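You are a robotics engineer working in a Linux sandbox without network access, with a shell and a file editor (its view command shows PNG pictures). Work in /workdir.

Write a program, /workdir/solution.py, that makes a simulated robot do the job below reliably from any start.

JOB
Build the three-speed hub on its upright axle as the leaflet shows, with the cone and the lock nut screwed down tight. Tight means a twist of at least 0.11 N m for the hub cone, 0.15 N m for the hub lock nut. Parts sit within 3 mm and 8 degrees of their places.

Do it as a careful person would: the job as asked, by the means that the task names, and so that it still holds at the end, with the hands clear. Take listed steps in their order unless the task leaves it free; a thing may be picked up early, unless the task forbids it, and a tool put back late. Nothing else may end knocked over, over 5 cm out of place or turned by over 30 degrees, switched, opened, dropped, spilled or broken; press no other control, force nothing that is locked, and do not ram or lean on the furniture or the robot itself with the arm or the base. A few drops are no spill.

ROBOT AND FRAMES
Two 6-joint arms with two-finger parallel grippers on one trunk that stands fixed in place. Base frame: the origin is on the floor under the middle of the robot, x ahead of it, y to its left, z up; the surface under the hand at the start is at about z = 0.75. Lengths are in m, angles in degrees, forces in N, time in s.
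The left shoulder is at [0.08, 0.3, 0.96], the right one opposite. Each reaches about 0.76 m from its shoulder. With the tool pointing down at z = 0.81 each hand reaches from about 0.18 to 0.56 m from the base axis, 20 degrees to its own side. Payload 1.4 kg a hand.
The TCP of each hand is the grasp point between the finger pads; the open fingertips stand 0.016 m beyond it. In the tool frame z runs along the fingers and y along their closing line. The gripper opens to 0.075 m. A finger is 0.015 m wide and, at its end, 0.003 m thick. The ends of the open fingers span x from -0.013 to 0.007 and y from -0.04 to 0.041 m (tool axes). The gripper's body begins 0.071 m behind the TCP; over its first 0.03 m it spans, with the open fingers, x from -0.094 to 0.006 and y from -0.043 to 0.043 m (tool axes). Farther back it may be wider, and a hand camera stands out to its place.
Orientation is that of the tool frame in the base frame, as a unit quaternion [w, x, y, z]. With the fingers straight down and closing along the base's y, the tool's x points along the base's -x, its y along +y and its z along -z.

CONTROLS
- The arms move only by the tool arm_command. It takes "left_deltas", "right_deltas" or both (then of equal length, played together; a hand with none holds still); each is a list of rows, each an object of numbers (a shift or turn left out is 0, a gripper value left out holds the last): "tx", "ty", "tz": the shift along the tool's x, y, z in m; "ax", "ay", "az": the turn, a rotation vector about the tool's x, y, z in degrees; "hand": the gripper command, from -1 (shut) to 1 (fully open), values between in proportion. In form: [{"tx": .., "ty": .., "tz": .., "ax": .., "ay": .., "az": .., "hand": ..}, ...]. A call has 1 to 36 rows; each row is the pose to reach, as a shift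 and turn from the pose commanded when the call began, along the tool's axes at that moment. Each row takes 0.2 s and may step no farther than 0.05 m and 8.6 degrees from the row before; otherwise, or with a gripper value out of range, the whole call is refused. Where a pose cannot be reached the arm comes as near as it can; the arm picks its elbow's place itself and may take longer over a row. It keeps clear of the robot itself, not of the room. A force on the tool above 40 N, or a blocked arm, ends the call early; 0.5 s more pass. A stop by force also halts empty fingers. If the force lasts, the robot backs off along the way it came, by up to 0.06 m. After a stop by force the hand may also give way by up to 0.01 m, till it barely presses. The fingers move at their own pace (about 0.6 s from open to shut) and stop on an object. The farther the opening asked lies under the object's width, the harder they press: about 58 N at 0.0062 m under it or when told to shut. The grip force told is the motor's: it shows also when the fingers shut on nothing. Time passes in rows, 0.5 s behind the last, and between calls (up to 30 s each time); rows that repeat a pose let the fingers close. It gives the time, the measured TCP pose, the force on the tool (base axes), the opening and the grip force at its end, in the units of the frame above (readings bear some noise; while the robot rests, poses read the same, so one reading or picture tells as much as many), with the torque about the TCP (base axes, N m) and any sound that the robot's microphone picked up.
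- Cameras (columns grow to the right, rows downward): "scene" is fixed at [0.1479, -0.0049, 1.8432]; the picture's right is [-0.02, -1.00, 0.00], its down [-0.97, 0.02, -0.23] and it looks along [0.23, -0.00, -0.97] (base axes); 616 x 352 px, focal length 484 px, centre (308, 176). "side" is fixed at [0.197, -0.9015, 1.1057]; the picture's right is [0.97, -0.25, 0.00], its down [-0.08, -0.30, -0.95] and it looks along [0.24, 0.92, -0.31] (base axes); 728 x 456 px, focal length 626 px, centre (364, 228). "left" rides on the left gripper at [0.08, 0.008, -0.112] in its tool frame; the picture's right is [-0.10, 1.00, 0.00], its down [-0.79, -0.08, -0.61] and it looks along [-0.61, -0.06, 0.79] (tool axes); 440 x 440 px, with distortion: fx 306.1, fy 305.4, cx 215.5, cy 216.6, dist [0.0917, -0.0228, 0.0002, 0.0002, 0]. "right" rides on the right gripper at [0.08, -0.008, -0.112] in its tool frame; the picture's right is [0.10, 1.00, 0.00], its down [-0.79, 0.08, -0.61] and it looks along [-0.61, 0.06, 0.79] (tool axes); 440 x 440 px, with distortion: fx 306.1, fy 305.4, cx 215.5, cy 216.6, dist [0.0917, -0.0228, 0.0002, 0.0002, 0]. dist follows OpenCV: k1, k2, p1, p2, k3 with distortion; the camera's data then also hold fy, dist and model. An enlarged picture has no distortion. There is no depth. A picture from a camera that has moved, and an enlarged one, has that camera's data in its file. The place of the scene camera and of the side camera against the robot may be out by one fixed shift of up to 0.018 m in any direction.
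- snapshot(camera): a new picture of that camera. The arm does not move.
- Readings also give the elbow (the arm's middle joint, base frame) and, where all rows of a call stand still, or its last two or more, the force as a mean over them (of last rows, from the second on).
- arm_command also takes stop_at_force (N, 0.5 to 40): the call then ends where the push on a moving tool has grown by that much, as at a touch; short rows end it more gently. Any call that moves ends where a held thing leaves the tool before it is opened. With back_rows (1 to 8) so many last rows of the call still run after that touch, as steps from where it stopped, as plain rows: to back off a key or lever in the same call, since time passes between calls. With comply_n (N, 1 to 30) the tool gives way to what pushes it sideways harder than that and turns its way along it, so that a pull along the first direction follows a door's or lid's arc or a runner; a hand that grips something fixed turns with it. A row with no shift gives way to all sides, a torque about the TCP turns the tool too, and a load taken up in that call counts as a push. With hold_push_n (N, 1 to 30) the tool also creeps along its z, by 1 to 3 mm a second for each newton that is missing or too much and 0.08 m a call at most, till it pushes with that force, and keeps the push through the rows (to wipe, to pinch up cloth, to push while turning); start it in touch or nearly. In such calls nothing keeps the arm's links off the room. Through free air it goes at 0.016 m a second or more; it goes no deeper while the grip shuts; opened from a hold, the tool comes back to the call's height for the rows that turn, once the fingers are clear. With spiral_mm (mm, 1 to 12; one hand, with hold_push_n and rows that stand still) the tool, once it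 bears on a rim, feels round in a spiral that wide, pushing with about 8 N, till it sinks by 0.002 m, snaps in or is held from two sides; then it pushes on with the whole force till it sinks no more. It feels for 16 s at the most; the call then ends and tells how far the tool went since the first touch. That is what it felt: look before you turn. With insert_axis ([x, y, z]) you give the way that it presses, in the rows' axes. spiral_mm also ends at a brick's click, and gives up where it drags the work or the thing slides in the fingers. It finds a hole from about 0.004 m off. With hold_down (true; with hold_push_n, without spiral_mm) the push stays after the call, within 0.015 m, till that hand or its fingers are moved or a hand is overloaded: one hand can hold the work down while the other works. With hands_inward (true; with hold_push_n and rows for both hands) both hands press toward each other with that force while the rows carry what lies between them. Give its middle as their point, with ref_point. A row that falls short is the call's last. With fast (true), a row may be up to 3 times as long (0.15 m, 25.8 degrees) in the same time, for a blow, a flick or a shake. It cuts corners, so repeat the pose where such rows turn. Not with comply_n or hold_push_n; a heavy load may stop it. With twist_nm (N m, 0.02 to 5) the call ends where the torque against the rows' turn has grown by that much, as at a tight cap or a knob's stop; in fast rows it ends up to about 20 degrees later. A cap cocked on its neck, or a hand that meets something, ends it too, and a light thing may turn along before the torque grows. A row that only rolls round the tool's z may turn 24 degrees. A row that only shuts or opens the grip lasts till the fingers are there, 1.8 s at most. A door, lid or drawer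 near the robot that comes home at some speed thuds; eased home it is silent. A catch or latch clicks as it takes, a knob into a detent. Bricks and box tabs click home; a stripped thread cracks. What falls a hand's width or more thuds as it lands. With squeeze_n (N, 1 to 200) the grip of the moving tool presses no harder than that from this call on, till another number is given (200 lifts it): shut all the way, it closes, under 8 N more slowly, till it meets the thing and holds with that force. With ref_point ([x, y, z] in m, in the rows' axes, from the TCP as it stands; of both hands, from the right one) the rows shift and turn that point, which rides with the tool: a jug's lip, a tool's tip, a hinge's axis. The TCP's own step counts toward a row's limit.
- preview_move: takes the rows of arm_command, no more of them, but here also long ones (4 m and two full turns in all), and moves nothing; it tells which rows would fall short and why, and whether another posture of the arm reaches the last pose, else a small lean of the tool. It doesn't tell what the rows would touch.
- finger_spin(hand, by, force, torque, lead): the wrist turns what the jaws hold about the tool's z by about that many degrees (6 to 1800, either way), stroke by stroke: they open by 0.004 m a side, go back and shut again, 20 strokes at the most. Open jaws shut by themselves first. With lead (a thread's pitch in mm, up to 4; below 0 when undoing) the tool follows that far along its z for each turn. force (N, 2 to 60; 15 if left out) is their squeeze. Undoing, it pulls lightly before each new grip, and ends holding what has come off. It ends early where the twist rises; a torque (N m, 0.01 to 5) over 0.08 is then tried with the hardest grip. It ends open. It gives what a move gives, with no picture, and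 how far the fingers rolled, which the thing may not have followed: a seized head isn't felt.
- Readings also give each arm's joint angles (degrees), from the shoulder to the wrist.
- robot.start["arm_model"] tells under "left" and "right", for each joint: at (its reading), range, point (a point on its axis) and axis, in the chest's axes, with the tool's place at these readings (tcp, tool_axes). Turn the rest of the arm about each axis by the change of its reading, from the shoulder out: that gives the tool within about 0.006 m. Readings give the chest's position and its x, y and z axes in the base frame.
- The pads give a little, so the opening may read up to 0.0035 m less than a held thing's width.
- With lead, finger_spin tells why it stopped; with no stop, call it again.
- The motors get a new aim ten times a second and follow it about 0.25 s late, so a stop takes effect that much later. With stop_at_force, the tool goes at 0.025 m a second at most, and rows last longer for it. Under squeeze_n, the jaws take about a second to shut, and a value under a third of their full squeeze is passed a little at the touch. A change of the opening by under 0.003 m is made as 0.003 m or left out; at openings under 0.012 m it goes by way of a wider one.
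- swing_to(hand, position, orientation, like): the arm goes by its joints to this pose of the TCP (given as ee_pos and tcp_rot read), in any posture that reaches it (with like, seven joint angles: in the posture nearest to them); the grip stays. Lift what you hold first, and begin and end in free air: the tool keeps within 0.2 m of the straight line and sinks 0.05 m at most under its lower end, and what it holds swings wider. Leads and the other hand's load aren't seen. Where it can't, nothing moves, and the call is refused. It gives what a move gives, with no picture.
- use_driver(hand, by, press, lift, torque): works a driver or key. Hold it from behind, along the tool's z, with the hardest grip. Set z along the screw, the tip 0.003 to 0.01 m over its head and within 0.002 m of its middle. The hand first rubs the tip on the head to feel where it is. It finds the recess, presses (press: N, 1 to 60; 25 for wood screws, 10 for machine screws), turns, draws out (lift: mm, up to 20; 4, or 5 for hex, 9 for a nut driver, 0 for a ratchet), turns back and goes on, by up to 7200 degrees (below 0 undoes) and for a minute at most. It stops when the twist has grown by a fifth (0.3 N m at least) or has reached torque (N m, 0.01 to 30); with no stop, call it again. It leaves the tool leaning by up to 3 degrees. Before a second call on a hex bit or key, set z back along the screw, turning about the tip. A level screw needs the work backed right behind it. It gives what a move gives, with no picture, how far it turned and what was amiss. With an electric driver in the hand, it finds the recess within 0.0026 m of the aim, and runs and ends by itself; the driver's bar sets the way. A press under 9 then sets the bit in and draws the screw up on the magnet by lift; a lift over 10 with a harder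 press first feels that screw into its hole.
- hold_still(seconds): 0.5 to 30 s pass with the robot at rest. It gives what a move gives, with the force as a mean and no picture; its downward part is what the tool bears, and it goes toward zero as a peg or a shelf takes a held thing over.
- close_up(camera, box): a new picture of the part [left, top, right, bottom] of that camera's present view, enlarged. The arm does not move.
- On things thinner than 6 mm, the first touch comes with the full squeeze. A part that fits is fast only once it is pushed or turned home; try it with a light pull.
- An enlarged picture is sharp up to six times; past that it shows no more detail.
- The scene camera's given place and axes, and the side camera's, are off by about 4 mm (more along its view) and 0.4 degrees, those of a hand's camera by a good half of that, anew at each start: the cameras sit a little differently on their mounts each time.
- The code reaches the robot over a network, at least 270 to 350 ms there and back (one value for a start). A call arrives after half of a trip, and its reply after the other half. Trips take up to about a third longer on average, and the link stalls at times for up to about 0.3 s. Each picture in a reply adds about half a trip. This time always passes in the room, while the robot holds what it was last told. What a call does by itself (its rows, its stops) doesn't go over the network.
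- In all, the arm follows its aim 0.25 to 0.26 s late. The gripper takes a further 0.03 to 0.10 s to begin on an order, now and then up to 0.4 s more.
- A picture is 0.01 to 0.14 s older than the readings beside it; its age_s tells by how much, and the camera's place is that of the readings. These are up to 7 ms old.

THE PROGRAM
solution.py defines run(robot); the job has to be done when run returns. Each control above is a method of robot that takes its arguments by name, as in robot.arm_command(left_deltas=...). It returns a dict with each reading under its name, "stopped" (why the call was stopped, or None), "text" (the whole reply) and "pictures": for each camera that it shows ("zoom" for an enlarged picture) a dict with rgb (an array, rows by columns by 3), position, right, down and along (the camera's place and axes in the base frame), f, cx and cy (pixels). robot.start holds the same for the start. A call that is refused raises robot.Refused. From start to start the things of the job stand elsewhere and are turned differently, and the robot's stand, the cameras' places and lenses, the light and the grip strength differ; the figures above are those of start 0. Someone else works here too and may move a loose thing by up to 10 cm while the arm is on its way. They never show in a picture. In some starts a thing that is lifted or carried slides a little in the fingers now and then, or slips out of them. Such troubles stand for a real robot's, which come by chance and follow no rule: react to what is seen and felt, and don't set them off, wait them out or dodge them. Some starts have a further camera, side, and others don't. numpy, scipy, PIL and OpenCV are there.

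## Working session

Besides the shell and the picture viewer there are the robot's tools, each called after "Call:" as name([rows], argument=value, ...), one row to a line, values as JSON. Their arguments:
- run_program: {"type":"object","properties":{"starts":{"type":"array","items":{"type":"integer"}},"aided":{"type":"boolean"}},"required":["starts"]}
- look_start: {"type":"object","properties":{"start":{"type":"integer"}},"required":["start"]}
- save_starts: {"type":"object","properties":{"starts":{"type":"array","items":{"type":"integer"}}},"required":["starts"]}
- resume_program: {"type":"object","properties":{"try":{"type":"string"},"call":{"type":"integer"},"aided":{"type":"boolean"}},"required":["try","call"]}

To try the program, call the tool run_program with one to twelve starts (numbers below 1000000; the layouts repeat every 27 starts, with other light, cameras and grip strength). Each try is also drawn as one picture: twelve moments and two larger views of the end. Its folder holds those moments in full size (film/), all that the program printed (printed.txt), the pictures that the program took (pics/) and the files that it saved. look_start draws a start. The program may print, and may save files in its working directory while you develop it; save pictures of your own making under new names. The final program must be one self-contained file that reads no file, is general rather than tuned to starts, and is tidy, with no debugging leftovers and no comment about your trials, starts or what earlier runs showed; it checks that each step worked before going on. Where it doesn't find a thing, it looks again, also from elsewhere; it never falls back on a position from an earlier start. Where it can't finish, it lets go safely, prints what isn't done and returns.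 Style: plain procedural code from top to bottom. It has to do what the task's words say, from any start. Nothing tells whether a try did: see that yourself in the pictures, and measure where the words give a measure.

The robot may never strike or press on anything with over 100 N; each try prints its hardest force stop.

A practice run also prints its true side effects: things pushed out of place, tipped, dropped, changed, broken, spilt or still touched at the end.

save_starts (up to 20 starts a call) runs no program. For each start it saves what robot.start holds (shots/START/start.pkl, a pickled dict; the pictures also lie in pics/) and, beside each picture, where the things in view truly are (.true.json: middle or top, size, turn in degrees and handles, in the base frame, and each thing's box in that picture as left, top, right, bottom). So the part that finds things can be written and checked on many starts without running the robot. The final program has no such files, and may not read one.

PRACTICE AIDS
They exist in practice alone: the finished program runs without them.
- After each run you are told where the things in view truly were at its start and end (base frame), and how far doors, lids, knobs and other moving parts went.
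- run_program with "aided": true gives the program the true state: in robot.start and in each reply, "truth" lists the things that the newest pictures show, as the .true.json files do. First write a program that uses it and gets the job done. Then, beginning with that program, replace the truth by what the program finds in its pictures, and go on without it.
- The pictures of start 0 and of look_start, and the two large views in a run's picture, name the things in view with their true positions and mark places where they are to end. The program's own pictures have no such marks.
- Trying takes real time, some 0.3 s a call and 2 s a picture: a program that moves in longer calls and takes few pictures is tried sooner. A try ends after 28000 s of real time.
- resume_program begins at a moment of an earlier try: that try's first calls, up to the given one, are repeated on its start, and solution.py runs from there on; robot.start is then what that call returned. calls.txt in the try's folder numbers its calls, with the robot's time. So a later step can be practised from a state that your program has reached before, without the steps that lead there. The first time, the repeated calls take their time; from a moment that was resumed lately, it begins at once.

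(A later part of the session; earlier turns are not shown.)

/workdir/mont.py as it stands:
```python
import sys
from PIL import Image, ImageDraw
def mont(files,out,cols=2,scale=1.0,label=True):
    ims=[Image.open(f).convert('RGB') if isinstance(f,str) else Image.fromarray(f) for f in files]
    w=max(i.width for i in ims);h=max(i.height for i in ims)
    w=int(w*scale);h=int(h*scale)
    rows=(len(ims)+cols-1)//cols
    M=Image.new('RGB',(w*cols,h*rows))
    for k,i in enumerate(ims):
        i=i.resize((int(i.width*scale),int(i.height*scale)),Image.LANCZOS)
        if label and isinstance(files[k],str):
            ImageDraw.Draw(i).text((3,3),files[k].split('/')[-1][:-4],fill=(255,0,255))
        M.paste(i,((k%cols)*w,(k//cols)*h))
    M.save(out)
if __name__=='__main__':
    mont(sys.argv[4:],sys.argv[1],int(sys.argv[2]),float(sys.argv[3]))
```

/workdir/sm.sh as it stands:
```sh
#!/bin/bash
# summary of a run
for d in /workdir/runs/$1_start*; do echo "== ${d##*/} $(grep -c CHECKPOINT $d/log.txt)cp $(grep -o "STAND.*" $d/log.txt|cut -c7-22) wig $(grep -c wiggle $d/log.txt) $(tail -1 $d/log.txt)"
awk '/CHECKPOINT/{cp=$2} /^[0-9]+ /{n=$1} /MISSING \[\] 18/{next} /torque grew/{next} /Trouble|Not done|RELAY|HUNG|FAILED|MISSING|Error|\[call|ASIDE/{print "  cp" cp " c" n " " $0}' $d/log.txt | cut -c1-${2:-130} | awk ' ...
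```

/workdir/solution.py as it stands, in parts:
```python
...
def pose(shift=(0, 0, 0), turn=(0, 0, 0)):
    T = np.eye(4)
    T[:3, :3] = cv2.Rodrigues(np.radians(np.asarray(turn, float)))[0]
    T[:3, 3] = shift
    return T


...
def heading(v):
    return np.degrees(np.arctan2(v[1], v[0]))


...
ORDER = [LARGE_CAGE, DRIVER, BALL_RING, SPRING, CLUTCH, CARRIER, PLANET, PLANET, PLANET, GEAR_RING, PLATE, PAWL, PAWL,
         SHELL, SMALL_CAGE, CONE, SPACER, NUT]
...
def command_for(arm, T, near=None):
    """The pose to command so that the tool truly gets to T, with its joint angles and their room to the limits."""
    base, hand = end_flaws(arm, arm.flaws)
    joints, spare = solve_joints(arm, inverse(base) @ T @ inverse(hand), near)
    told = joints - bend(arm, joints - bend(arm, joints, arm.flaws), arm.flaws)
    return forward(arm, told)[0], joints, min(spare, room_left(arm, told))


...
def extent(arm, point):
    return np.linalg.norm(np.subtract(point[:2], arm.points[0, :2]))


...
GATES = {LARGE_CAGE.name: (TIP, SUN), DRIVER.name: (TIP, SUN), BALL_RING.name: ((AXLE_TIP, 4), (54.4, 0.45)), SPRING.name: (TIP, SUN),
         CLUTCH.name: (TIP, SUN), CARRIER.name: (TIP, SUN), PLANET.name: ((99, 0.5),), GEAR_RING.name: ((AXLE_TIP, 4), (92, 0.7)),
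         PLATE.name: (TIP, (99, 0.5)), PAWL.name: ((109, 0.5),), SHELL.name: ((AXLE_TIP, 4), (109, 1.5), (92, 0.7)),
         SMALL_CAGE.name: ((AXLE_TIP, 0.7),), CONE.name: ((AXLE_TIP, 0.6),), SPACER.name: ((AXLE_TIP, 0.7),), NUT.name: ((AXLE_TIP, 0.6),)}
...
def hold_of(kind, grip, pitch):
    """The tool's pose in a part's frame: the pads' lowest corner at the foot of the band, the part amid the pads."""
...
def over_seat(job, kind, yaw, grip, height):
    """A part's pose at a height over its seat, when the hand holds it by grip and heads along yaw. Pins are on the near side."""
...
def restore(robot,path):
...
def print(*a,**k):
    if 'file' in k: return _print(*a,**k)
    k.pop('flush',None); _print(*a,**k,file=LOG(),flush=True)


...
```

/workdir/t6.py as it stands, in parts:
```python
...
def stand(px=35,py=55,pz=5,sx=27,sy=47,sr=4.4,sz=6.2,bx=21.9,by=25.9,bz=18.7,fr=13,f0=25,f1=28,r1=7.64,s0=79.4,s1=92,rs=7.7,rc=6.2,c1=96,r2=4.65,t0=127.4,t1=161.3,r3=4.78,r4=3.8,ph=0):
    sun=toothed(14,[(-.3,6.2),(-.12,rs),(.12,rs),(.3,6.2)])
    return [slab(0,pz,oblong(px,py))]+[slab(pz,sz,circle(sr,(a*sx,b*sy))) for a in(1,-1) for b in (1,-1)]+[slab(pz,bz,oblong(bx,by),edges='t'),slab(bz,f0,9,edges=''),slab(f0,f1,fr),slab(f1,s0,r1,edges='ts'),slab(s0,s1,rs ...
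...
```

View /tmp/m.png

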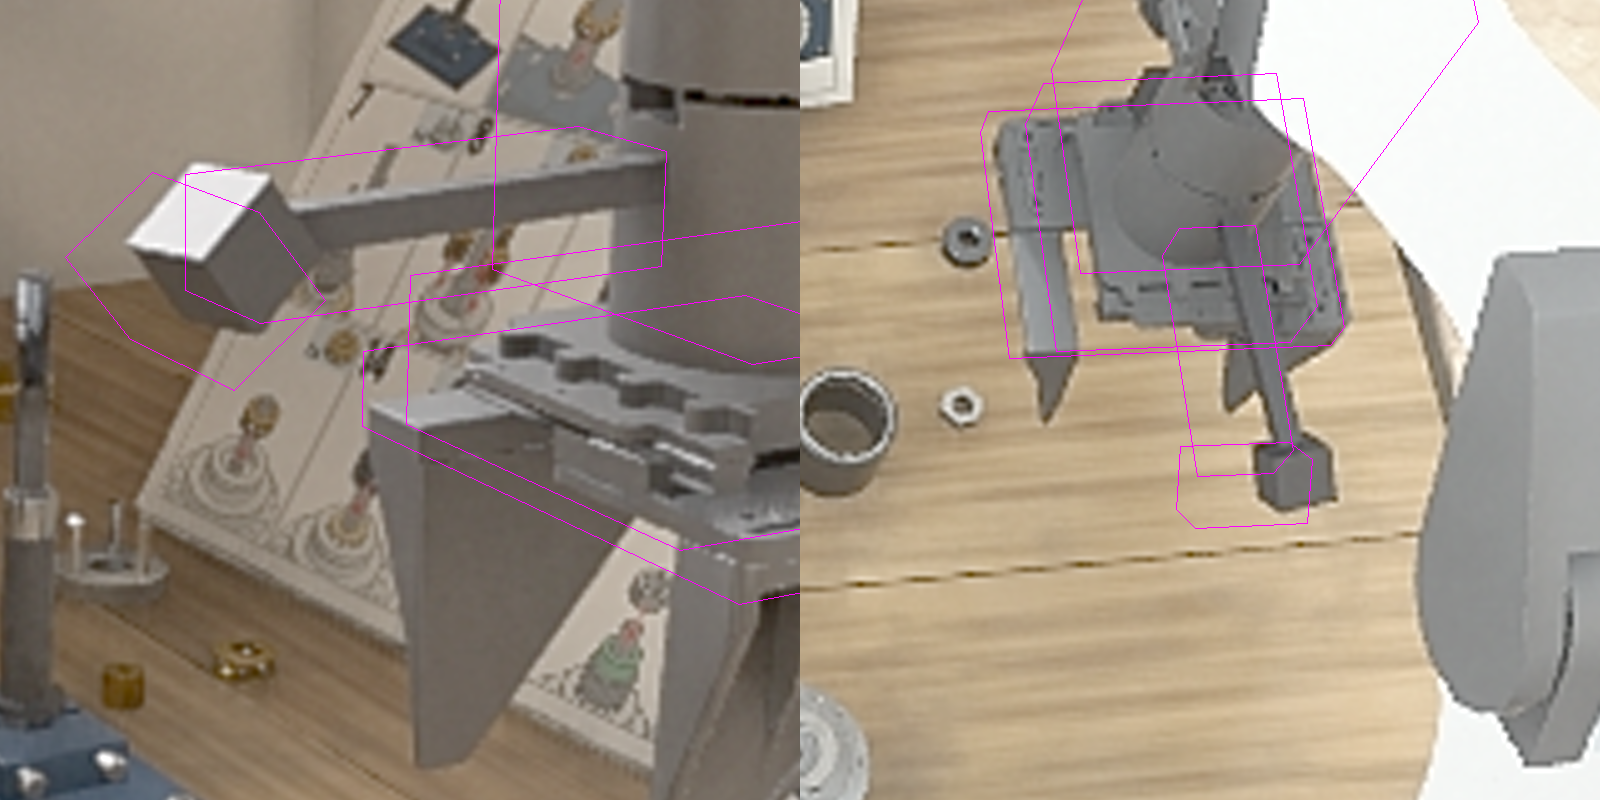

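```bash
cd /workdir && ./sm.sh 030 150 30 | awk '/== 030_start16/{f=1} /== 030_start17/{f=0} f'; awk '/CHECKPOINT 10/{f=1} f' runs/030_start16/log.txt | grep -v preview | cut -c1-220 | head -50
```

```text
== 030_start16 11cp [500.29 60.97] wig 7 calls 1150 wall 1554 in calls 1365 cpu 124
  cp2 c236    [call 238 arm_command] stopped=stopped in row 4 (left hand): the held thing left the tool; the commanded pose is now the measured one ['
  cp2 c236 Trouble: the brass ball ring slipped out of the fingers.
  cp3 c455    [call 456 arm_command] stopped=stopped in row 7 (left hand): the arm was blocked; the commanded pose is now the measured one []
  cp3 c455 Trouble: the left hand met something.
  cp3 c547 Trouble: the red spring can't be lined up.
  cp5 c703 Trouble: the planet carrier does not sit right in the fingers.
  cp10 c1069 Trouble: the pawl plate does not sit right in the fingers.
  cp10 c1078 Trouble: the hands can't get clear.
     x13
  cp10 c1145    [call 1146 arm_command] stopped=None ['heard: thud']
  cp10 c1147 Not done: pawl plate, blue pawl, blue pawl, hub shell, small ball cage, hub cone, green spacer, lock nut.
CHECKPOINT 10 call 1035 t 1517.1
1035 1517 WAY pawl plate right 30 150 4.0 29.35 2.7
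1036 1517 hub planet carrier [-0.25 -0.08 71.92 0.03 -123.87] [-0.25 -0.64 -0.42] [0.66 0.83]
1039 1527 look right pawl plate 0.75 [4.87 -1.93 0.52 -0.33 -0.12 0.15]
1041 1531 steer [5.5 -2.7 -6.7] [1.2 -1. -0.3] [-1.5 0.1 0.4 -0.1 0.3 0.2]
1044 1535 steer [-2.7 0.5 -3.5] [0.4 -0.3 1.9] [-0.3 0.1 0.8] [-0.3 0.1 0.8 -0.1 0.3 0.2]
1045 1535 look right pawl plate 0.72 [0.63 -1.81 -0.33 -0.37 -0.08 -0.31]
1046 1536 steer [0.4 -1.7 0.5] [0. -0.2 0.4] [0. -0.2 0.4 -0.1 0.3 -0.1]
1047 1536 look right pawl plate 0.73 [0.08 -0.4 0.14 -0.38 -0.1 -0.01]
1048 1539 width 40.0 55.0
1051 1542 hand right pawl plate 0.71 [-0.2 0.1 -0.73 -0.38 -0.2 0.26]
1051 1542 adrift right False [-4.86 1.3 -13.18 -0.18 1.64 -0.09]
1054 1551 hand right pawl plate 0.72 [0.13 0.09 -0.14 -0.08 0.13 0.02]
1056 1551 measure [0. 0. 0. 0.3 -0.5 0.1 0.1 -1.3 -0.6 -0.4 -0.9 -0.3] [0.72 0.83 0.17 0.8]
1056 1551 line up [3.54 5.13 10.14 1.38 -1.81 0.17]
1060 1558 steer [-0.7 -0.2 -9.] [-0.9 -0.9 -8.7] [2.6 1.6 11.7] [-6.7 -5.2 -16.2] [-6.7 -5.2 -16.2 -2.2 2.7 -0.]
1062 1558 measure [0.1 0. 0.1 0.7 -1.3 -0. -2.3 -1.5 0.5 -0.7 -0.7 -0.5] [0.71 0.16 0.14 0.87]
1062 1558 line up [-5.22 -5.73 -17.74 -2.87 4.03 0.]
1066 1564 steer [5.5 3.1 5.1] [9. 7.4 9.] [-1.5 -2.1 -18.9] [18.6 15.5 26.2] [18.6 15.5 26.2 2.7 -3.5 -0.]
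1068 1564 measure [-0.3 0.7 -1.3 2.5 2.3 2.2 -1.2 -2.6 -0.5 -0.3 -0.8 -0.5] [0.15 0.2 0.13 0.79]
1069 1564 hand right pawl plate 0.17 [1.75 1.09 -3.78 1.39 -0.12 0.65]
Trouble: the pawl plate does not sit right in the fingers.
1070 1569 adrift right False [-38.67 -32.2 -19.41 0.96 -0.91 0.05]
1074 1576 adrift right False [-43.1 -35.15 -29.75 0.28 -0.12 0.16]
1075 1578 adrift right False [-42.21 -35.43 -35.86 -1.13 1.54 0.05]
1077 1581 adrift right False [-45.78 -37.27 -32.15 0.34 -0.36 0.17]
1078 1582 adrift right False [-44.68 -37.35 -39.69 -1.26 1.64 0.01]
Trouble: the hands can't get clear.
1079 1584 adrift right False [-44.84 -37.18 -46.43 -1.76 2.21 0.07]
1080 1586 adrift right False [-44.84 -37.18 -46.33 -1.76 2.21 0.07]
1081 1587 adrift right False [-44.94 -37.18 -46.23 -1.75 2.21 0.07]
1082 1589 adrift right False [-44.94 -37.18 -46.23 -1.75 2.21 0.07]
1083 1590 adrift right False [-44.94 -37.28 -46.13 -1.76 2.21 0.07]
Trouble: the hands can't get clear.
1084 1592 adrift right False [-44.94 -37.28 -46.03 -1.76 2.21 0.07]
1085 1593 adrift right False [-45.04 -37.28 -45.93 -1.75 2.21 0.07]
1086 1595 adrift right False [-45.04 -37.28 -45.93 -1.75 2.21 0.07]
1087 1596 adrift right False [-45.02 -37.58 -45.72 -1.76 2.21 0.07]
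1088 1598 adrift right False [-45.02 -37.58 -45.62 -1.76 2.21 0.07]
Trouble: the hands can't get clear.
1089 1600 adrift right False [-45.03 -37.59 -45.52 -1.76 2.21 0.07]
1090 1601 adrift right False [-45.13 -37.58 -45.42 -1.76 2.21 0.07]
1091 1603 adrift right False [-45.13 -37.59 -45.32 -1.76 2.21 0.07]
1092 1604 adrift right False [-45.11 -37.68 -45.2 -1.65 2.23 0.09]
1093 1606 adrift right False [-45.11 -37.68 -45.2 -1.65 2.23 0.09]
Trouble: the hands can't get clear.
1094 1608 adrift right False [-45.02 -37.59 -45.2 -1.65 2.23 0.09]
1095 1609 adrift right False [-45.02 -37.59 -45.1 -1.65 2.23 0.09]
1096 1611 adrift right False [-45.03 -37.59 -45. -1.65 2.23 0.09]
1097 1612 adrift right False [-45.03 -37.59 -44.9 -1.65 2.23 0.09]
```

```bash
cd /workdir && sed -n '/^10[5-7][0-9] /p' runs/030_start16/calls.txt | tr '\n' ';' ; echo; ls runs/030_start16/film; python3 mont.py /tmp/m.png 2 0.9 runs/030_start16/n1056_measure.jpg runs/030_start16/n1062_measure.jpg runs/030_start16/n1068_measure.jpg runs/030_start16/n1069_hand.jpg; grep -E "^(4[2-9][0-9]|5[0-4][0-9]) " runs/030_start16/log.txt | grep -v preview | cut -c1-190 | head -40
```

```text
1050 1542.1 s arm_command;1051 1542.4 s close_up;1052 1543.8 s swing_to;1053 1550.6 s arm_command;1054 1550.9 s close_up;1055 1551.6 s close_up;1056 1552.1 s close_up;1057 1554.1 s arm_command;1058 1555.2 s arm_command;1059 1556.5 s arm_command;1060 1558.0 s arm_command;1061 1558.3 s close_up;1062 1558.8 s close_up;1063 1560.5 s arm_command;1064 1561.6 s arm_command;1065 1562.9 s arm_command;1066 1564.1 s arm_command;1067 1564.5 s close_up;1068 1565.0 s close_up;1069 1565.7 s close_up;1070 1569.2 s arm_command;1071 1570.6 s swing_to;1072 1573.5 s arm_command;1073 1574.6 s swing_to;1074 1576.3 s arm_command;1075 1577.5 s swing_to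;1076 1579.1 s swing_to;1077 1581.2 s arm_command;1078 1582.4 s swing_to;1079 1584.0 s swing_to;
00_0s.png
01_49s.png
02_100s.png
03_162s.png
04_256s.png
05_402s.png
06_615s.png
07_762s.png
08_940s.png
09_1158s.png
10_1425s.png
11_1699s.png
420 613 steer [0.9 1.1 0.6] [1.1 -0.4 0.4] [1.1 -0.4 0.4 0. 0.2 0.2]
422 613 measure [-0. -0.2 -0. -0.2 0.1 0. 2.2 -0.8 0.2 0.1 0.2 0.1] [0.56 0.38 0.3 0.66]
422 613 line up [-1.13 0.29 0.76 0.23 0.08 -0.]
427 619 lower 155.9 [0.4 0.3 160.2 1.] [1.5 -0.2 159.5 1.1] [1.9 -1.1 159.3 3.4] [2.7 -2. 156.8 1.7] [3.3 -1.6 154.4 -0.5]
429 623 lower 99.3 [0.4 -0.4 120.4 0.7] [0.3 -0.7 98. 0.8]
431 623 measure [0.1 -0.1 -0.6 0.4 3.7 -0. 4. -0.4 -1. -0.1 0.6 0.1] [0.56 0.69 0.07 0.69]
431 623 line up [-6.61 2.32 -0.66 0.35 -2.63 0.02]
435 634 steer [-6.6 2.4 -8.3] [-6.5 2.3 -6.6] [-6.2 2.4 -6.4] [-5.8 2.5 -6.5] [-5.8 2.5 -6.5 0.7 1.3 -0.6]
437 634 measure [0.4 1.5 -0.1 1.7 1. 0. 6.6 -0.2 0.5 -0.2 0.6 0.2] [0.66 0.64 0. 0.68]
437 634 line up [-9.21 0.8 -8.2 -1.06 0.27 -0.01]
441 644 steer [-8.4 1.5 -7.4] [-7.9 2.1 -6.7] [-7.3 1.9 -6.] [-6.5 2.1 -5.2] [-6.5 2.1 -5.2 0.8 1.5 -0.3]
443 644 measure [0.1 -0. -0.1 -0.2 1. -0. 4.6 2.3 -3.7 -0.1 0.6 0.1] [0.64 0.41 0.01 0.58]
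443 644 line up [-4.93 -0.15 -1.35 1.08 0.52 -0.]
447 654 steer [-4.1 -0.3 -1.6] [-2.9 -0.1 -2.5] [-2.6 0.1 -2.3] [-2.5 0.1 -2.2] [-2.5 0.1 -2.2 -0.1 0.7 -0.2]
449 654 measure [0. -1. -0.5 0.5 2.4 0. 7.8 2.3 -2.5 -0.1 0.6 0.1] [0.85 0.31 0. 0.58]
449 654 line up [-5.98 0.99 -3.07 -0.65 -1.65 0.01]
453 665 steer [-4.1 2.2 -3.7] [-3.2 1.5 -2.2] [-2.3 0.8 -1.7] [-3. 1.4 -2.5] [-3. 1.4 -2.5 0.2 0.8 -0.2]
455 665 measure [0.4 -0.9 0.1 0.8 0.9 0. 3.1 3.8 -1.3 0. 0.4 0.1] [0.85 0.25 0.02 0.53]
455 665 line up [1.04 0.76 -3.95 -0.57 -0.13 -0.]
459 676 adrift left True [-6.65 2.76 -17.02 1.71 3.26 -0.63]
467 689 lower -3 [0.1 0.4 24.8 4.1] [-1. 0.2 17.6 1.5] [-1. 1.1 10.3 1.] [-0.9 0.8 3.7 2.2] [1.4 -1.4 3.7 1.9] [5.1 -4.8 2.6 5.7]
471 693 look left red spring 0.63 [-0.85 1.83 1.04 -0.12 -0.2 0.]
474 701 WAY red spring left 40 310 4.0 -18.48 2.02
477 707 look left red spring 0.62 [-0.69 -0.98 -0.61 0.15 0.12 0.]
478 709 steer [1.7 -3.4 -5.4] [-0.5 -0.1 -0.2] [-0.5 -0.1 -0.2 -0. -0.2 -0.2]
481 712 steer [-1.4 0.7 -1.5] [-1.6 1.7 -2.1] [0.2 0.8 0.6] [0.2 0.8 0.6 0.2 -0. -0.1]
482 712 look left red spring 0.61 [-0.05 -0.14 -0.07 0.47 0.04 0.]
483 714 width 20.5 54.8
485 716 hand left red spring 0.53 [0.7 0.29 0.21 3.52 -0.63 -0.]
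485 716 adrift left False [-1.84 3.3 -5.29 0.32 0.65 0.13]
490 727 anchor right stand 0.83 [-1.09 -0.28 -0.29 -0.11 0.07 -0.02]
491 727 hand left red spring 0.57 [4.19 -2.24 -1.67 -2.31 4.01 0.]
493 727 measure [-0.6 -0. 0.1 0.1 -0.2 -0. -0.3 0.2 0.1 -0.1 0.1 -0.2] [0.59 0.6 0.29 0.64]
493 727 line up [-1.24 1.86 -8.3 2.24 -4.16 0.01]
495 734 steer [-1.8 0.2 -5.6] [0.1 -0.4 -0.1] [0.1 -0.4 -0.1 0.2 0.5 0.1]
497 734 measure [-0.1 -0.1 -0. -0.2 0.1 0. 1.7 -0.2 -0.3 0. 0.1 -0.1] [0.6 0.29 0.34 0.65]
497 734 line up [-1.92 0.21 0.29 0.37 0.36 0.]
500 742 steer [0.6 0.6 1.6] [-1.7 -1.1 -0.6] [0.9 0.2 0.3] [0.9 0.2 0.3 0.2 0.2 -0.2]
502 742 measure [0.1 -0.3 -0. -0.5 0.1 -0. 1.5 -0.6 -0.7 -0.2 0.1 -0.3] [0.59 0.34 0.22 0.7]
502 742 line up [0.82 0.89 0.74 0.65 0.11 -0.]
```

View /tmp/m.png

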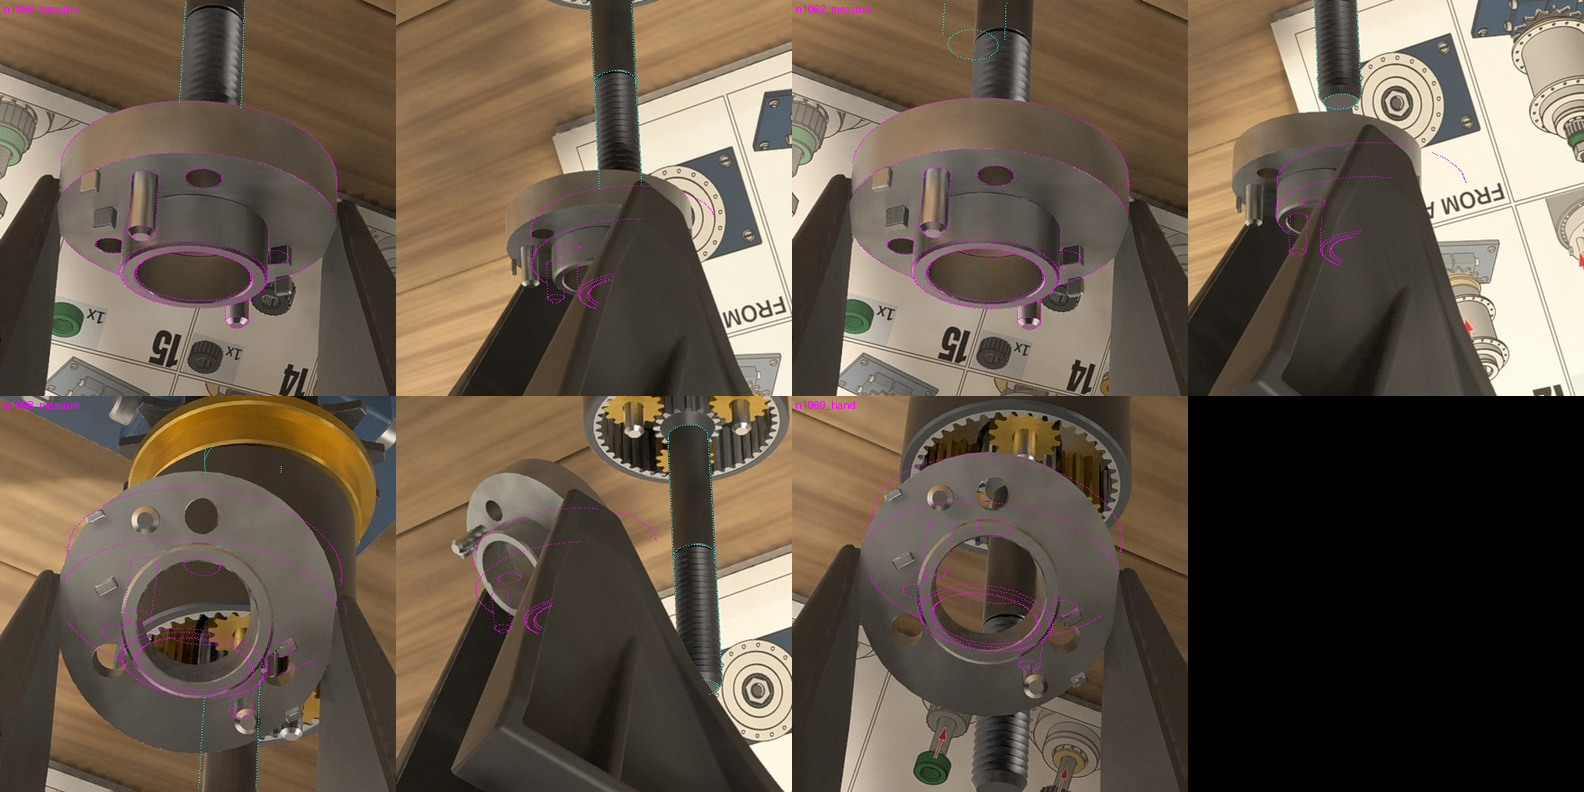

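```bash
cd /workdir && python3 mont.py /tmp/m.png 2 0.9 runs/030_start16/n0422_measure.jpg runs/030_start16/n0431_measure.jpg runs/030_start16/n0437_measure.jpg runs/030_start16/n0449_measure.jpg; grep -E "^(3[7-9][0-9]|4[01][0-9]) " runs/030_start16/log.txt | grep -v preview | cut -c1-190 | tail -22
```

```text
379 554 lower 38.4
384 561 anchor left stand 0.81 [0.65 0.91 -0.56 -0.01 0.03 0.1]
385 561 hub brass ball ring [-0.89 0.15 38.35 0.31 -8.33] [0.14 0.9 -0.03] [0.68 0.8]
386 561 hub brass ball ring [-1.25 0.4 38.53 0.5 -8.33] [0.58 -0.41 -0.72] [0.67 0.77]
386 561 WAY red spring left 45 310 4.0 -18.48 2.0
391 573 look left red spring 0.62 [-0.38 -1.77 0.4 -0.38 -0.04 0.]
393 576 steer [0.3 -4.8 -7.4] [-0.9 1.8 1.3] [-2.4 0. 0.9 -0.3 -0.1 -0.]
395 578 steer [-2.2 1.7 -3.4] [-0.1 0.3 0.4] [-0.1 0.3 0.4 0. 0.2 0.1]
396 578 look left red spring 0.61 [2.68 -2.57 -0.37 0.21 0.66 -0.]
399 582 steer [2.6 -2.3 0.] [0.7 -2.2 0.4] [0.4 1.5 -0.7] [0.2 1.3 -0.8 0.1 0.3 0.1]
400 582 look left red spring 0.59 [-0.36 0.14 0.23 0.11 0.67 -0.]
403 586 steer [-0.2 1.4 -0.6] [-0.3 0.9 0.] [-0.9 -0.2 0.3] [-0.1 0.5 0. 0.5 0.5 -0.1]
404 586 look left red spring 0.59 [0.86 0.15 -0.13 -0.06 0.58 -0.]
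405 588 width 21.3 55.1
407 590 hand left red spring 0.62 [1.38 -1.37 -0.2 -0.13 0.8 0.]
411 600 anchor right stand 0.83 [-1.1 0.08 -0.37 -0.15 0.05 0.02]
412 600 hand left red spring 0.61 [1.36 -0.49 -1.05 2.54 4.08 -0.]
414 600 measure [-0.5 -0. 0. -0.6 0.6 0. -1.3 -1. 0.7 0. 0.1 -0.2] [0.59 0.66 0.32 0.59]
414 600 line up [1.95 3.31 -13.48 -1.98 -4.84 0.11]
416 607 steer [-1.2 -1.5 -3.5] [-1. -0.3 0.3] [-1. -0.3 0.3 0.2 0.2 -0.6]
418 607 measure [0.4 -0.1 0. -0. -0.4 -0. -0. -0.4 0.6 0.1 0.1 0.] [0.56 0.27 0.26 0.67]
418 607 line up [-2.72 -0.96 0.45 0.22 0.64 0.]
```

View /tmp/m.png

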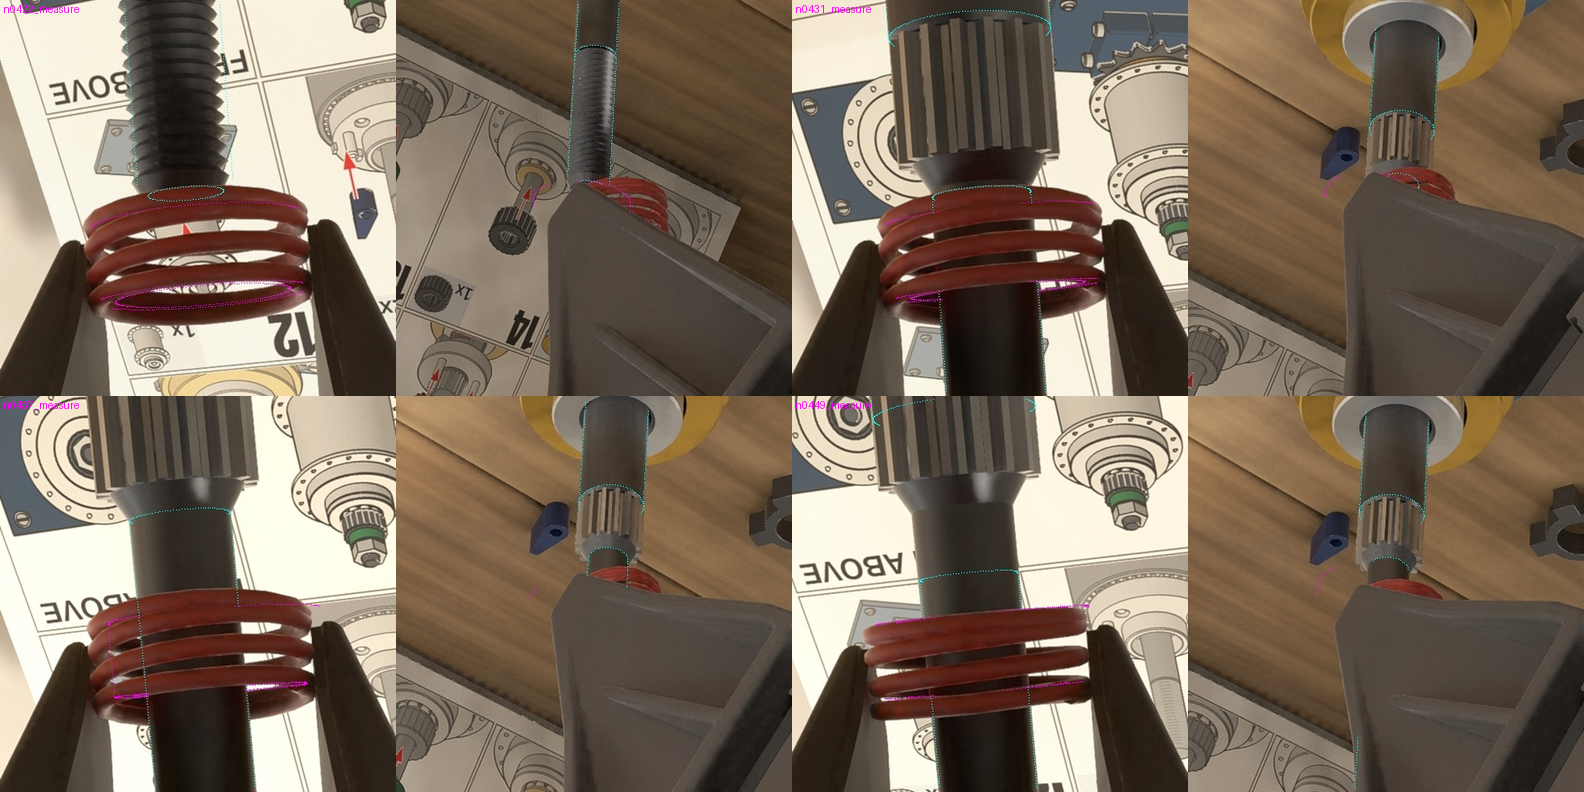

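```bash
cd /workdir && sed -n 29,173p src/c_vision.py
```

```text
def to_rays(view, pixels):
    flat = (np.asarray(pixels, float) - view.centre) / view.f
    return np.concatenate([flat, np.ones(flat.shape[:-1] + (1,))], -1)


def sample(image, pixels):
    pixels = pixels.astype(np.float32)
    return cv2.remap(image, pixels[..., 0], pixels[..., 1], cv2.INTER_LINEAR, borderValue=0)


def edge_strength(view, pixels, normals):
    """0 to 1: how clearly an edge runs across the normals at the pixels (points by samples)."""
    xx, xy, yy = np.moveaxis(sample(view.tensor, pixels), -1, 0)
    nx, ny = normals[:, :1].astype(np.float32), normals[:, 1:].astype(np.float32)
    across = xx * nx * nx + 2 * xy * nx * ny + yy * ny * ny
    return np.sqrt(np.maximum(across - 3 * (xx + yy - across), 0))


def covered(screen, points, eye):
    """Which points are out of sight behind a screen: a shape, or a tuple of convex solids."""
    if isinstance(screen, tuple):
        return np.any([behind(solid, points, eye) for solid in screen], 0)
    return hidden(screen, points, eye)


def visible_edges(view, shape, T, screens=(), gap=3.0):
    """Edge points of a shape at pose T (camera frame) that are in the picture and behind none of the screens."""
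    eye = inverse(T)[:3, 3]
    depth = max(apply(T, (0, 0, (shape[0]["low"] + shape[-1]["high"]) / 2))[2], 50)
    points, directions = edge_points(shape, eye, gap * depth / view.f)
    pixels = to_pixels(view, apply(T, points))
    keep = ((pixels > 3) & (pixels < np.array(view.rgb.shape[1::-1]) - 4)).all(1)
    points, directions = points[keep], directions[keep]
    for screen, S in ((shape, T),) + tuple(screens):
        keep = ~covered(screen, apply(inverse(S) @ T, points), inverse(S)[:3, 3])
        points, directions = points[keep], directions[keep]
    return points, directions


def trace(view, T, points, directions):
    """Pixels and unit normals of edge points."""
    pixels = to_pixels(view, apply(T, points))
    along = unit(to_pixels(view, apply(T, points + 0.01 * directions)) - pixels)
    return pixels, np.c_[-along[:, 1], along[:, 0]]


def best_shift(view, pixels, normals, reach):
    """The shift in the picture, within reach pixels, that lays the edge points best on edges."""
    keep = np.linspace(0, len(pixels) - 1, min(len(pixels), 300)).astype(int)
    step = max(1.0, reach / 24)
    grid = np.arange(-reach, reach + step / 2, step)
    shifts = np.stack(np.meshgrid(grid, grid), -1).reshape(-1, 2)
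    soft = SimpleNamespace(tensor=cv2.GaussianBlur(view.tensor, (0, 0), 0.6 * step))
    strength = edge_strength(soft, pixels[keep, None] + shifts, normals[keep])
    score = (strength / (strength + 0.02)).mean(0) * (1 - 0.1 * (shifts ** 2).sum(1) / reach ** 2)
    return shifts[score.argmax()], score.max()


def edge_score(view, shape, T, screens=()):
    """0 to 1: how well a shape at pose T (camera frame) lies near edges."""
    points, directions = visible_edges(view, shape, T, screens, 6)
    if len(points) < 5:
        return 0.0
    return edge_offsets(view, *trace(view, T, points, directions), max(1.0, 0.6 * view.f / T[2, 3]))[1].mean()


def edge_offsets(view, pixels, normals, width):
    """For each point: how far along its normal the edges within about width pixels lie, and how clear they are."""
    along = np.arange(-np.ceil(2.5 * width) - 1, np.ceil(2.5 * width) + 1.1, 0.5)
    strength = edge_strength(view, pixels[:, None] + along[:, None] * normals[:, None], normals)
    left, mid, right = strength[:, :-2], strength[:, 1:-1], strength[:, 2:]
    peak = (mid > left) & (mid >= right)
    place = along[1:-1] + 0.25 * (right - left) / np.maximum(2 * mid - left - right, 1e-6) * peak
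    weight = peak * mid ** 2 / (mid ** 2 + 0.02 ** 2) * np.exp(-0.5 * (place / width) ** 2)
    total = weight.sum(1) + 1e-9
    return (weight * place).sum(1) / total, np.minimum(total, 1)


def fit_edges(layout, spread, start=None, widths=NARROWING):
    """Fits parameters so that shapes lie on the edges of pictures.

    layout(x) lists (view, shape, pose in the camera's frame, screens); spread is how far each parameter may be
    from zero; widths are the millimetres within which edges count, stage by stage.
    Returns the parameters, their covariance, and for each entry the share of its edges that was found.
    """
    spread = np.asarray(spread, float)
    x = np.zeros(len(spread)) if start is None else np.array(start, float)
    for stage, window in enumerate(widths):
        if stage < 2:
            edges = [visible_edges(*entry) for entry in layout(x)]
        for _ in range(4):
            entries = layout(x)
            moved = [layout(x + step) for step in np.eye(len(x)) * 1e-3]
            information, pull, found = np.diag(spread ** -2.0), -x / spread ** 2, []
            for k, ((view, _, T, _), (points, directions)) in enumerate(zip(entries, edges)):
                if len(points) < 5:
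                    found.append(0.0)
                    continue
                pixels, normals = trace(view, T, points, directions)
                width = max(1.0, window * view.f / apply(T, points.mean(0))[2])
                offsets, weight = edge_offsets(view, pixels, normals, width)
                slope = np.array([((to_pixels(view, apply(other[k][2], points)) - pixels) * normals).sum(1) for other in moved]) * 1e3
                found.append(weight.mean())
                weight = weight * 0.5 / width ** 2
                information += (slope * weight) @ slope.T
                pull += (slope * weight) @ offsets
            x = x + np.linalg.solve(information, pull)
    return x, np.linalg.inv(information), found



def locate(views, shape, guess, spread, reach=0.0, screens=(), widths=NARROWING, bare=False):
    """Fits a shape's pose in the room to views from one camera. Returns the pose and the share of its edges found.

    spread is how far the guess may be out (three shifts, three turns), reach how many millimetres to search round it.
    screens are other things, as (shape, pose in the room); unless bare, the camera's own gripper hides things too.
    """
    seen = [(view, inverse(view.eye)) for view in views]
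    covers = [[(other, back @ T) for other, T in screens] + ([] if bare else [view.hand]) for view, back in seen]
    spread, start = np.asarray(spread, float), np.zeros(6)
    if reach:
        view, back = seen[0]
        points, directions = visible_edges(view, shape, back @ guess, covers[0])
        if len(points) < 10:
            return guess, 0.0
        middle = apply(guess, points.mean(0))
        shift = best_shift(view, *trace(view, back @ guess, points, directions), reach * view.f / apply(back, middle)[2])[0]
        slope = (to_pixels(view, apply(back, middle + np.diag(spread[:3]))) - to_pixels(view, apply(back, middle))).T
        start[:3] = spread[:3] * np.linalg.lstsq(slope, shift, rcond=None)[0]
    x, _, found = fit_edges(lambda x: [(view, shape, back @ nudged(guess, x), cover) for (view, back), cover in zip(seen, covers)],
                            spread, start, widths)
    return nudged(guess, x), float(np.mean(found))


def tints(view, blur=1.0):
    """For each pixel: log red over green, log green over blue, and log green."""
    tone = np.log(cv2.GaussianBlur(view.rgb.astype(np.float32), (0, 0), blur) + 6)
    return np.dstack([tone[..., 0] - tone[..., 1], tone[..., 1] - tone[..., 2], tone[..., 1]])


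def on_level(view, pixels, height):
    """Where the rays through pixels meet a level plane."""
    rays = to_rays(view, pixels) @ view.eye[:3, :3].T
    return view.eye[:3, 3] + rays * (height - view.eye[2, 3]) / np.minimum(rays[..., 2:], -1e-3)
```

```bash
cd /workdir && cat > t53.py <<'EOF'
import sys,glob,re
exec(open('solution.py').read())
import builtins; print=builtins.print
class R: Refused=KeyError
rows=[]
for d in sorted(glob.glob('runs/030_start*')):
    job=restore(R(),d+'/cp_0.pkl'); cur=None
    for l in open(d+'/log.txt'):
        m=re.match(r'\d+ \d+ WAY (.*) (left|right) (-?\d+) (\d+) ([\d.]+) (-?[\d.]+) ',l)
        if m:
            kind=[k for k in ORDER if k.name==m[1]][0]; arm=[a for a in job.arms if a.side==m[2]][0]
            T=over_seat(job,kind,float(m[6]),90,GATES[kind.name][0][0]+3)@hold_of(kind,90,int(m[3]))
            _,j,sp=command_for(arm,T); cur=dict(d=d[-7:],k=kind.name,el=j[2],sp=sp,n=0,err=[],on=False,z=T[2,3],pitch=int(m[3]),ext=extent(arm,T[:3,3])); rows.append(cur)
        elif cur and ' line up ' in l and not cur.get('done'): cur['on']=True; cur['n']+=1
        elif cur and cur['on'] and not cur.get('done'):
            if ' steer ' in l:
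                v=[np.array(q.split(),float) for q in re.findall(r'\[([^\]]*)\]',l)]
                cur['err']+=[np.linalg.norm(q[:3]) for q in v[1:-1]]
            if ' lower ' in l or 'Trouble' in l: cur['done']=True
rows=[r for r in rows if r['n']]
for lo,hi in ((0,30),(30,35),(35,40),(40,45),(45,50),(50,60),(60,70),(70,180)):
    s=[r for r in rows if lo<=r['el']<hi]; e=sum((r['err'] for r in s),[])
    if s: print(lo,hi,len(s),'measures',np.mean([r['n'] for r in s]).round(2),'err',np.percentile(e,(50,90,100)).round(1),'steers/part',round(len(e)/len(s),1))
for r in sorted(rows,key=lambda r:r['el'])[:12]: print(r['d'],r['k'],round(r['el']),r['pitch'],round(r['ext']),r['n'],np.round(r['err'],1))
EOF
python3 t53.py
```

```text
30 35 1 measures 2.0 err [16.5 27.4 35.7] steers/part 6.0
35 40 2 measures 2.0 err [2.8 5.1 5.8] steers/part 2.0Traceback (most recent call last):
  File "/workdir/t53.py", line 23, in <module>
    if s: print(lo,hi,len(s),'measures',np.mean([r['n'] for r in s]).round(2),'err',np.percentile(e,(50,90,100)).round(1),'steers/part',round(len(e)/len(s),1))
                                                                                    ~~~~~~~~~~~~~^^^^^^^^^^^^^^^
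    return _quantile_unchecked(
        a, q, axis, out, overwrite_input, method, keepdims, weights)
    return _ureduce(a,
                    func=_quantile_ureduce_func,
    ...<5 lines>...
                    overwrite_input=overwrite_input,
                    method=method)
    r = func(a, **kwargs)
    result = _quantile(arr,
                       quantiles=q,
    ...<2 lines>...
                       out=out,
                       weights=wgt)
    slices_having_nans = np.isnan(arr[-1, ...])
                                  ~~~^^^^^^^^^
IndexError: index -1 is out of bounds for axis 0 with size 0
```

```bash
cd /workdir && sed -i 's/    if s: print(lo,hi/    if s and e: print(lo,hi/' t53.py && python3 t53.py
```

```text
30 35 1 measures 2.0 err [16.5 27.4 35.7] steers/part 6.0
35 40 2 measures 2.0 err [2.8 5.1 5.8] steers/part 2.0
45 50 3 measures 3.33 err [2.4 4.4 6.6] steers/part 6.0
50 60 6 measures 2.67 err [1.3 2.7 3.1] steers/part 2.2
60 70 10 measures 2.8 err [1.5 3.4 4.7] steers/part 2.7
70 180 141 measures 2.72 err [1.2 2.2 5.3] steers/part 2.6
start16 pawl plate 33 30 565 2 [ 8.8 12.1 18.3 14.7 19.1 35.7]
start12 hub shell 35 35 544 2 [3.6 5.8 2. ]
start12 gear ring 37 30 545 2 [1.2]
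start14 gear ring 41 30 544 2 []
start16 gear ring 43 35 564 3 []
start12 hub cone 48 30 545 3 [2.5 2.7 6.6 2.1 0.9 0.4]
start12 lock nut 48 30 545 5 [1.3 0.5 0.6 2.6 5.7 3.6 2.5 1.6 2.6 2.4 3.9 1.6]
start21 gear ring 48 35 551 2 []
start14 hub cone 51 30 544 4 [1.2 1.2 1.8 1.1 1.3 1.4 2.8 1.2]
start14 small ball cage 51 30 545 3 [3.1 1.4 0.6]
start14 pawl plate 52 30 545 3 [2.2 1.3]
start19 gear ring 56 30 519 2 []
```

```bash
cd /workdir && awk '/CHECKPOINT 11/{f=1} f' runs/030_start21/log.txt | grep -E "RELAY|WAY|Trouble|CHECK|look .* blue" | cut -c1-150 | head -40; cat > t54.py <<'EOF'
import sys
exec(open('solution.py').read())
import builtins; print=builtins.print
class R:
    Refused=KeyError
    def preview_move(s,**k): return dict(text="")
job=restore(R(),'runs/030_start21/cp_12.pkl')
print(job.stand[:3,3],heading(job.stand[:,0]))
for p in job.parts:
    if not p.fitted: print(p.kind.name,p.pose[:3,3].round(),round(heading(p.pose[:,0])))
EOF
python3 t54.py
```

```text
CHECKPOINT 11 call 707 t 1004.9
707 1005 WAY blue pawl left 30 90 4.0 -6.88 4.97
727 1040 look left blue pawl 0.92 [1.22 -2.85 -0.66 -0.09 0.15 -0.07]
734 1048 look left blue pawl 0.91 [-0.02 1.13 0.99 -0.11 -0.02 0.27]
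CHECKPOINT 12 call 769 t 1100.1
769 1100 RELAY blue pawl left 20 270 4.0 [476.32 -35.68] None
772 1108 look left blue pawl 0.89 [0.17 1.24 -1.25 0.18 0. 0.33]
776 1112 look left blue pawl 0.91 [-0.54 -0.7 0.86 0.12 0.11 -0.18]
780 1116 look left blue pawl 0.9 [0. -0.38 0.26 0.15 0.14 -0.06]
798 1146 look left blue pawl 0.87 [0.8 -0.74 0.3 -0.07 0.05 -0.4]
798 1146 RELAY blue pawl right 20 0 4.0 [475.5 -34.6] 10.73
803 1159 look right blue pawl 0.82 [0.92 2.52 -1.84 0.17 0.02 -0.31]
810 1167 look right blue pawl 0.94 [0. -1.34 1.05 -0.06 0.02 0.06]
814 1171 look right blue pawl 0.94 [0.65 -0.33 -0.07 -0.14 0.01 -0.08]
818 1174 look right blue pawl 0.93 [0.34 -0.64 0.03 -0.06 -0.03 -0.09]
832 1192 look right blue pawl 0.87 [0.16 -0.23 -0.7 0.11 -0.08 -0.04]
832 1192 RELAY blue pawl right 25 0 4.0 [475.5 -34.6] None
835 1196 look right blue pawl 0.81 [0.45 0.19 -0.37 0.14 -0.04 -0.1]
840 1202 look right blue pawl 0.93 [-1.29 0.07 0.39 -0.06 0.02 0.18]
856 1221 look right blue pawl 0.9 [0.23 0.21 -1.03 0. -0.07 1.93]
856 1221 RELAY blue pawl right 10 0 4.0 [475.5 -34.6] None
859 1226 look right blue pawl 0.83 [0.24 -1.05 -0.59 0.11 -0.18 0.01]
863 1230 look right blue pawl 0.94 [-0.24 -0.72 1.42 -0.06 -0.05 -0.2]
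867 1234 look right blue pawl 0.94 [0.13 -0.41 0.32 -0.08 -0.05 -0.09]
871 1238 look right blue pawl 0.94 [-0.62 0.58 -0.53 -0.08 -0.04 0.07]
885 1255 look right blue pawl 0.87 [0.94 -1.82 -0.22 0.04 -0.15 1.32]
885 1255 RELAY blue pawl right 30 0 4.0 [475.5 -34.6] None
888 1259 look right blue pawl 0.79 [0.33 1.6 -0.84 0.04 -0.01 0.09]
895 1267 look right blue pawl 0.93 [-0.78 -0.8 0.42 -0.1 0.08 -0.03]
899 1270 look right blue pawl 0.92 [0.06 0.09 0.08 -0.11 0.08 -0.01]
913 1288 look right blue pawl 0.85 [0.83 0.52 -0.93 0.08 -0.01 -1.13]
913 1288 RELAY blue pawl right 20 0 4.0 [475.5 -34.6] None
917 1293 look right blue pawl 0.82 [-0.37 -0.92 -0.31 0.12 -0.07 -0.03]
921 1298 look right blue pawl 0.93 [-0.04 -0.79 0.67 -0.08 0.03 -0.09]
938 1318 look right blue pawl 0.87 [0.51 -0.01 -0.51 0.19 -0.05 -1.55]
938 1318 RELAY blue pawl right 35 0 4.0 [475.5 -34.6] None
941 1323 look right blue pawl 0.83 [0.44 1.46 -0.83 0. 0. 0.26]
946 1328 look right blue pawl 0.89 [-1.21 -0.74 0.61 -0.07 0.08 -0.11]
950 1332 look right blue pawl 0.91 [0.22 -0.28 0.24 -0.13 0.1 0.02]
954 1336 look right blue pawl 0.88 [0.84 -0.79 -0.02 -0.09 0.06 -0.15]
[438.44 108.   750.  ] 1.6055334850915728
lock nut [378. -35. 750.] 16
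hub cone [246.  46. 750.] 0
blue pawl [398. 273. 750.] 91
small ball cage [ 364. -148.  750.] 0
green spacer [ 447. -160.  750.] 0
hub shell [ 551. -156.  750.] 0
```

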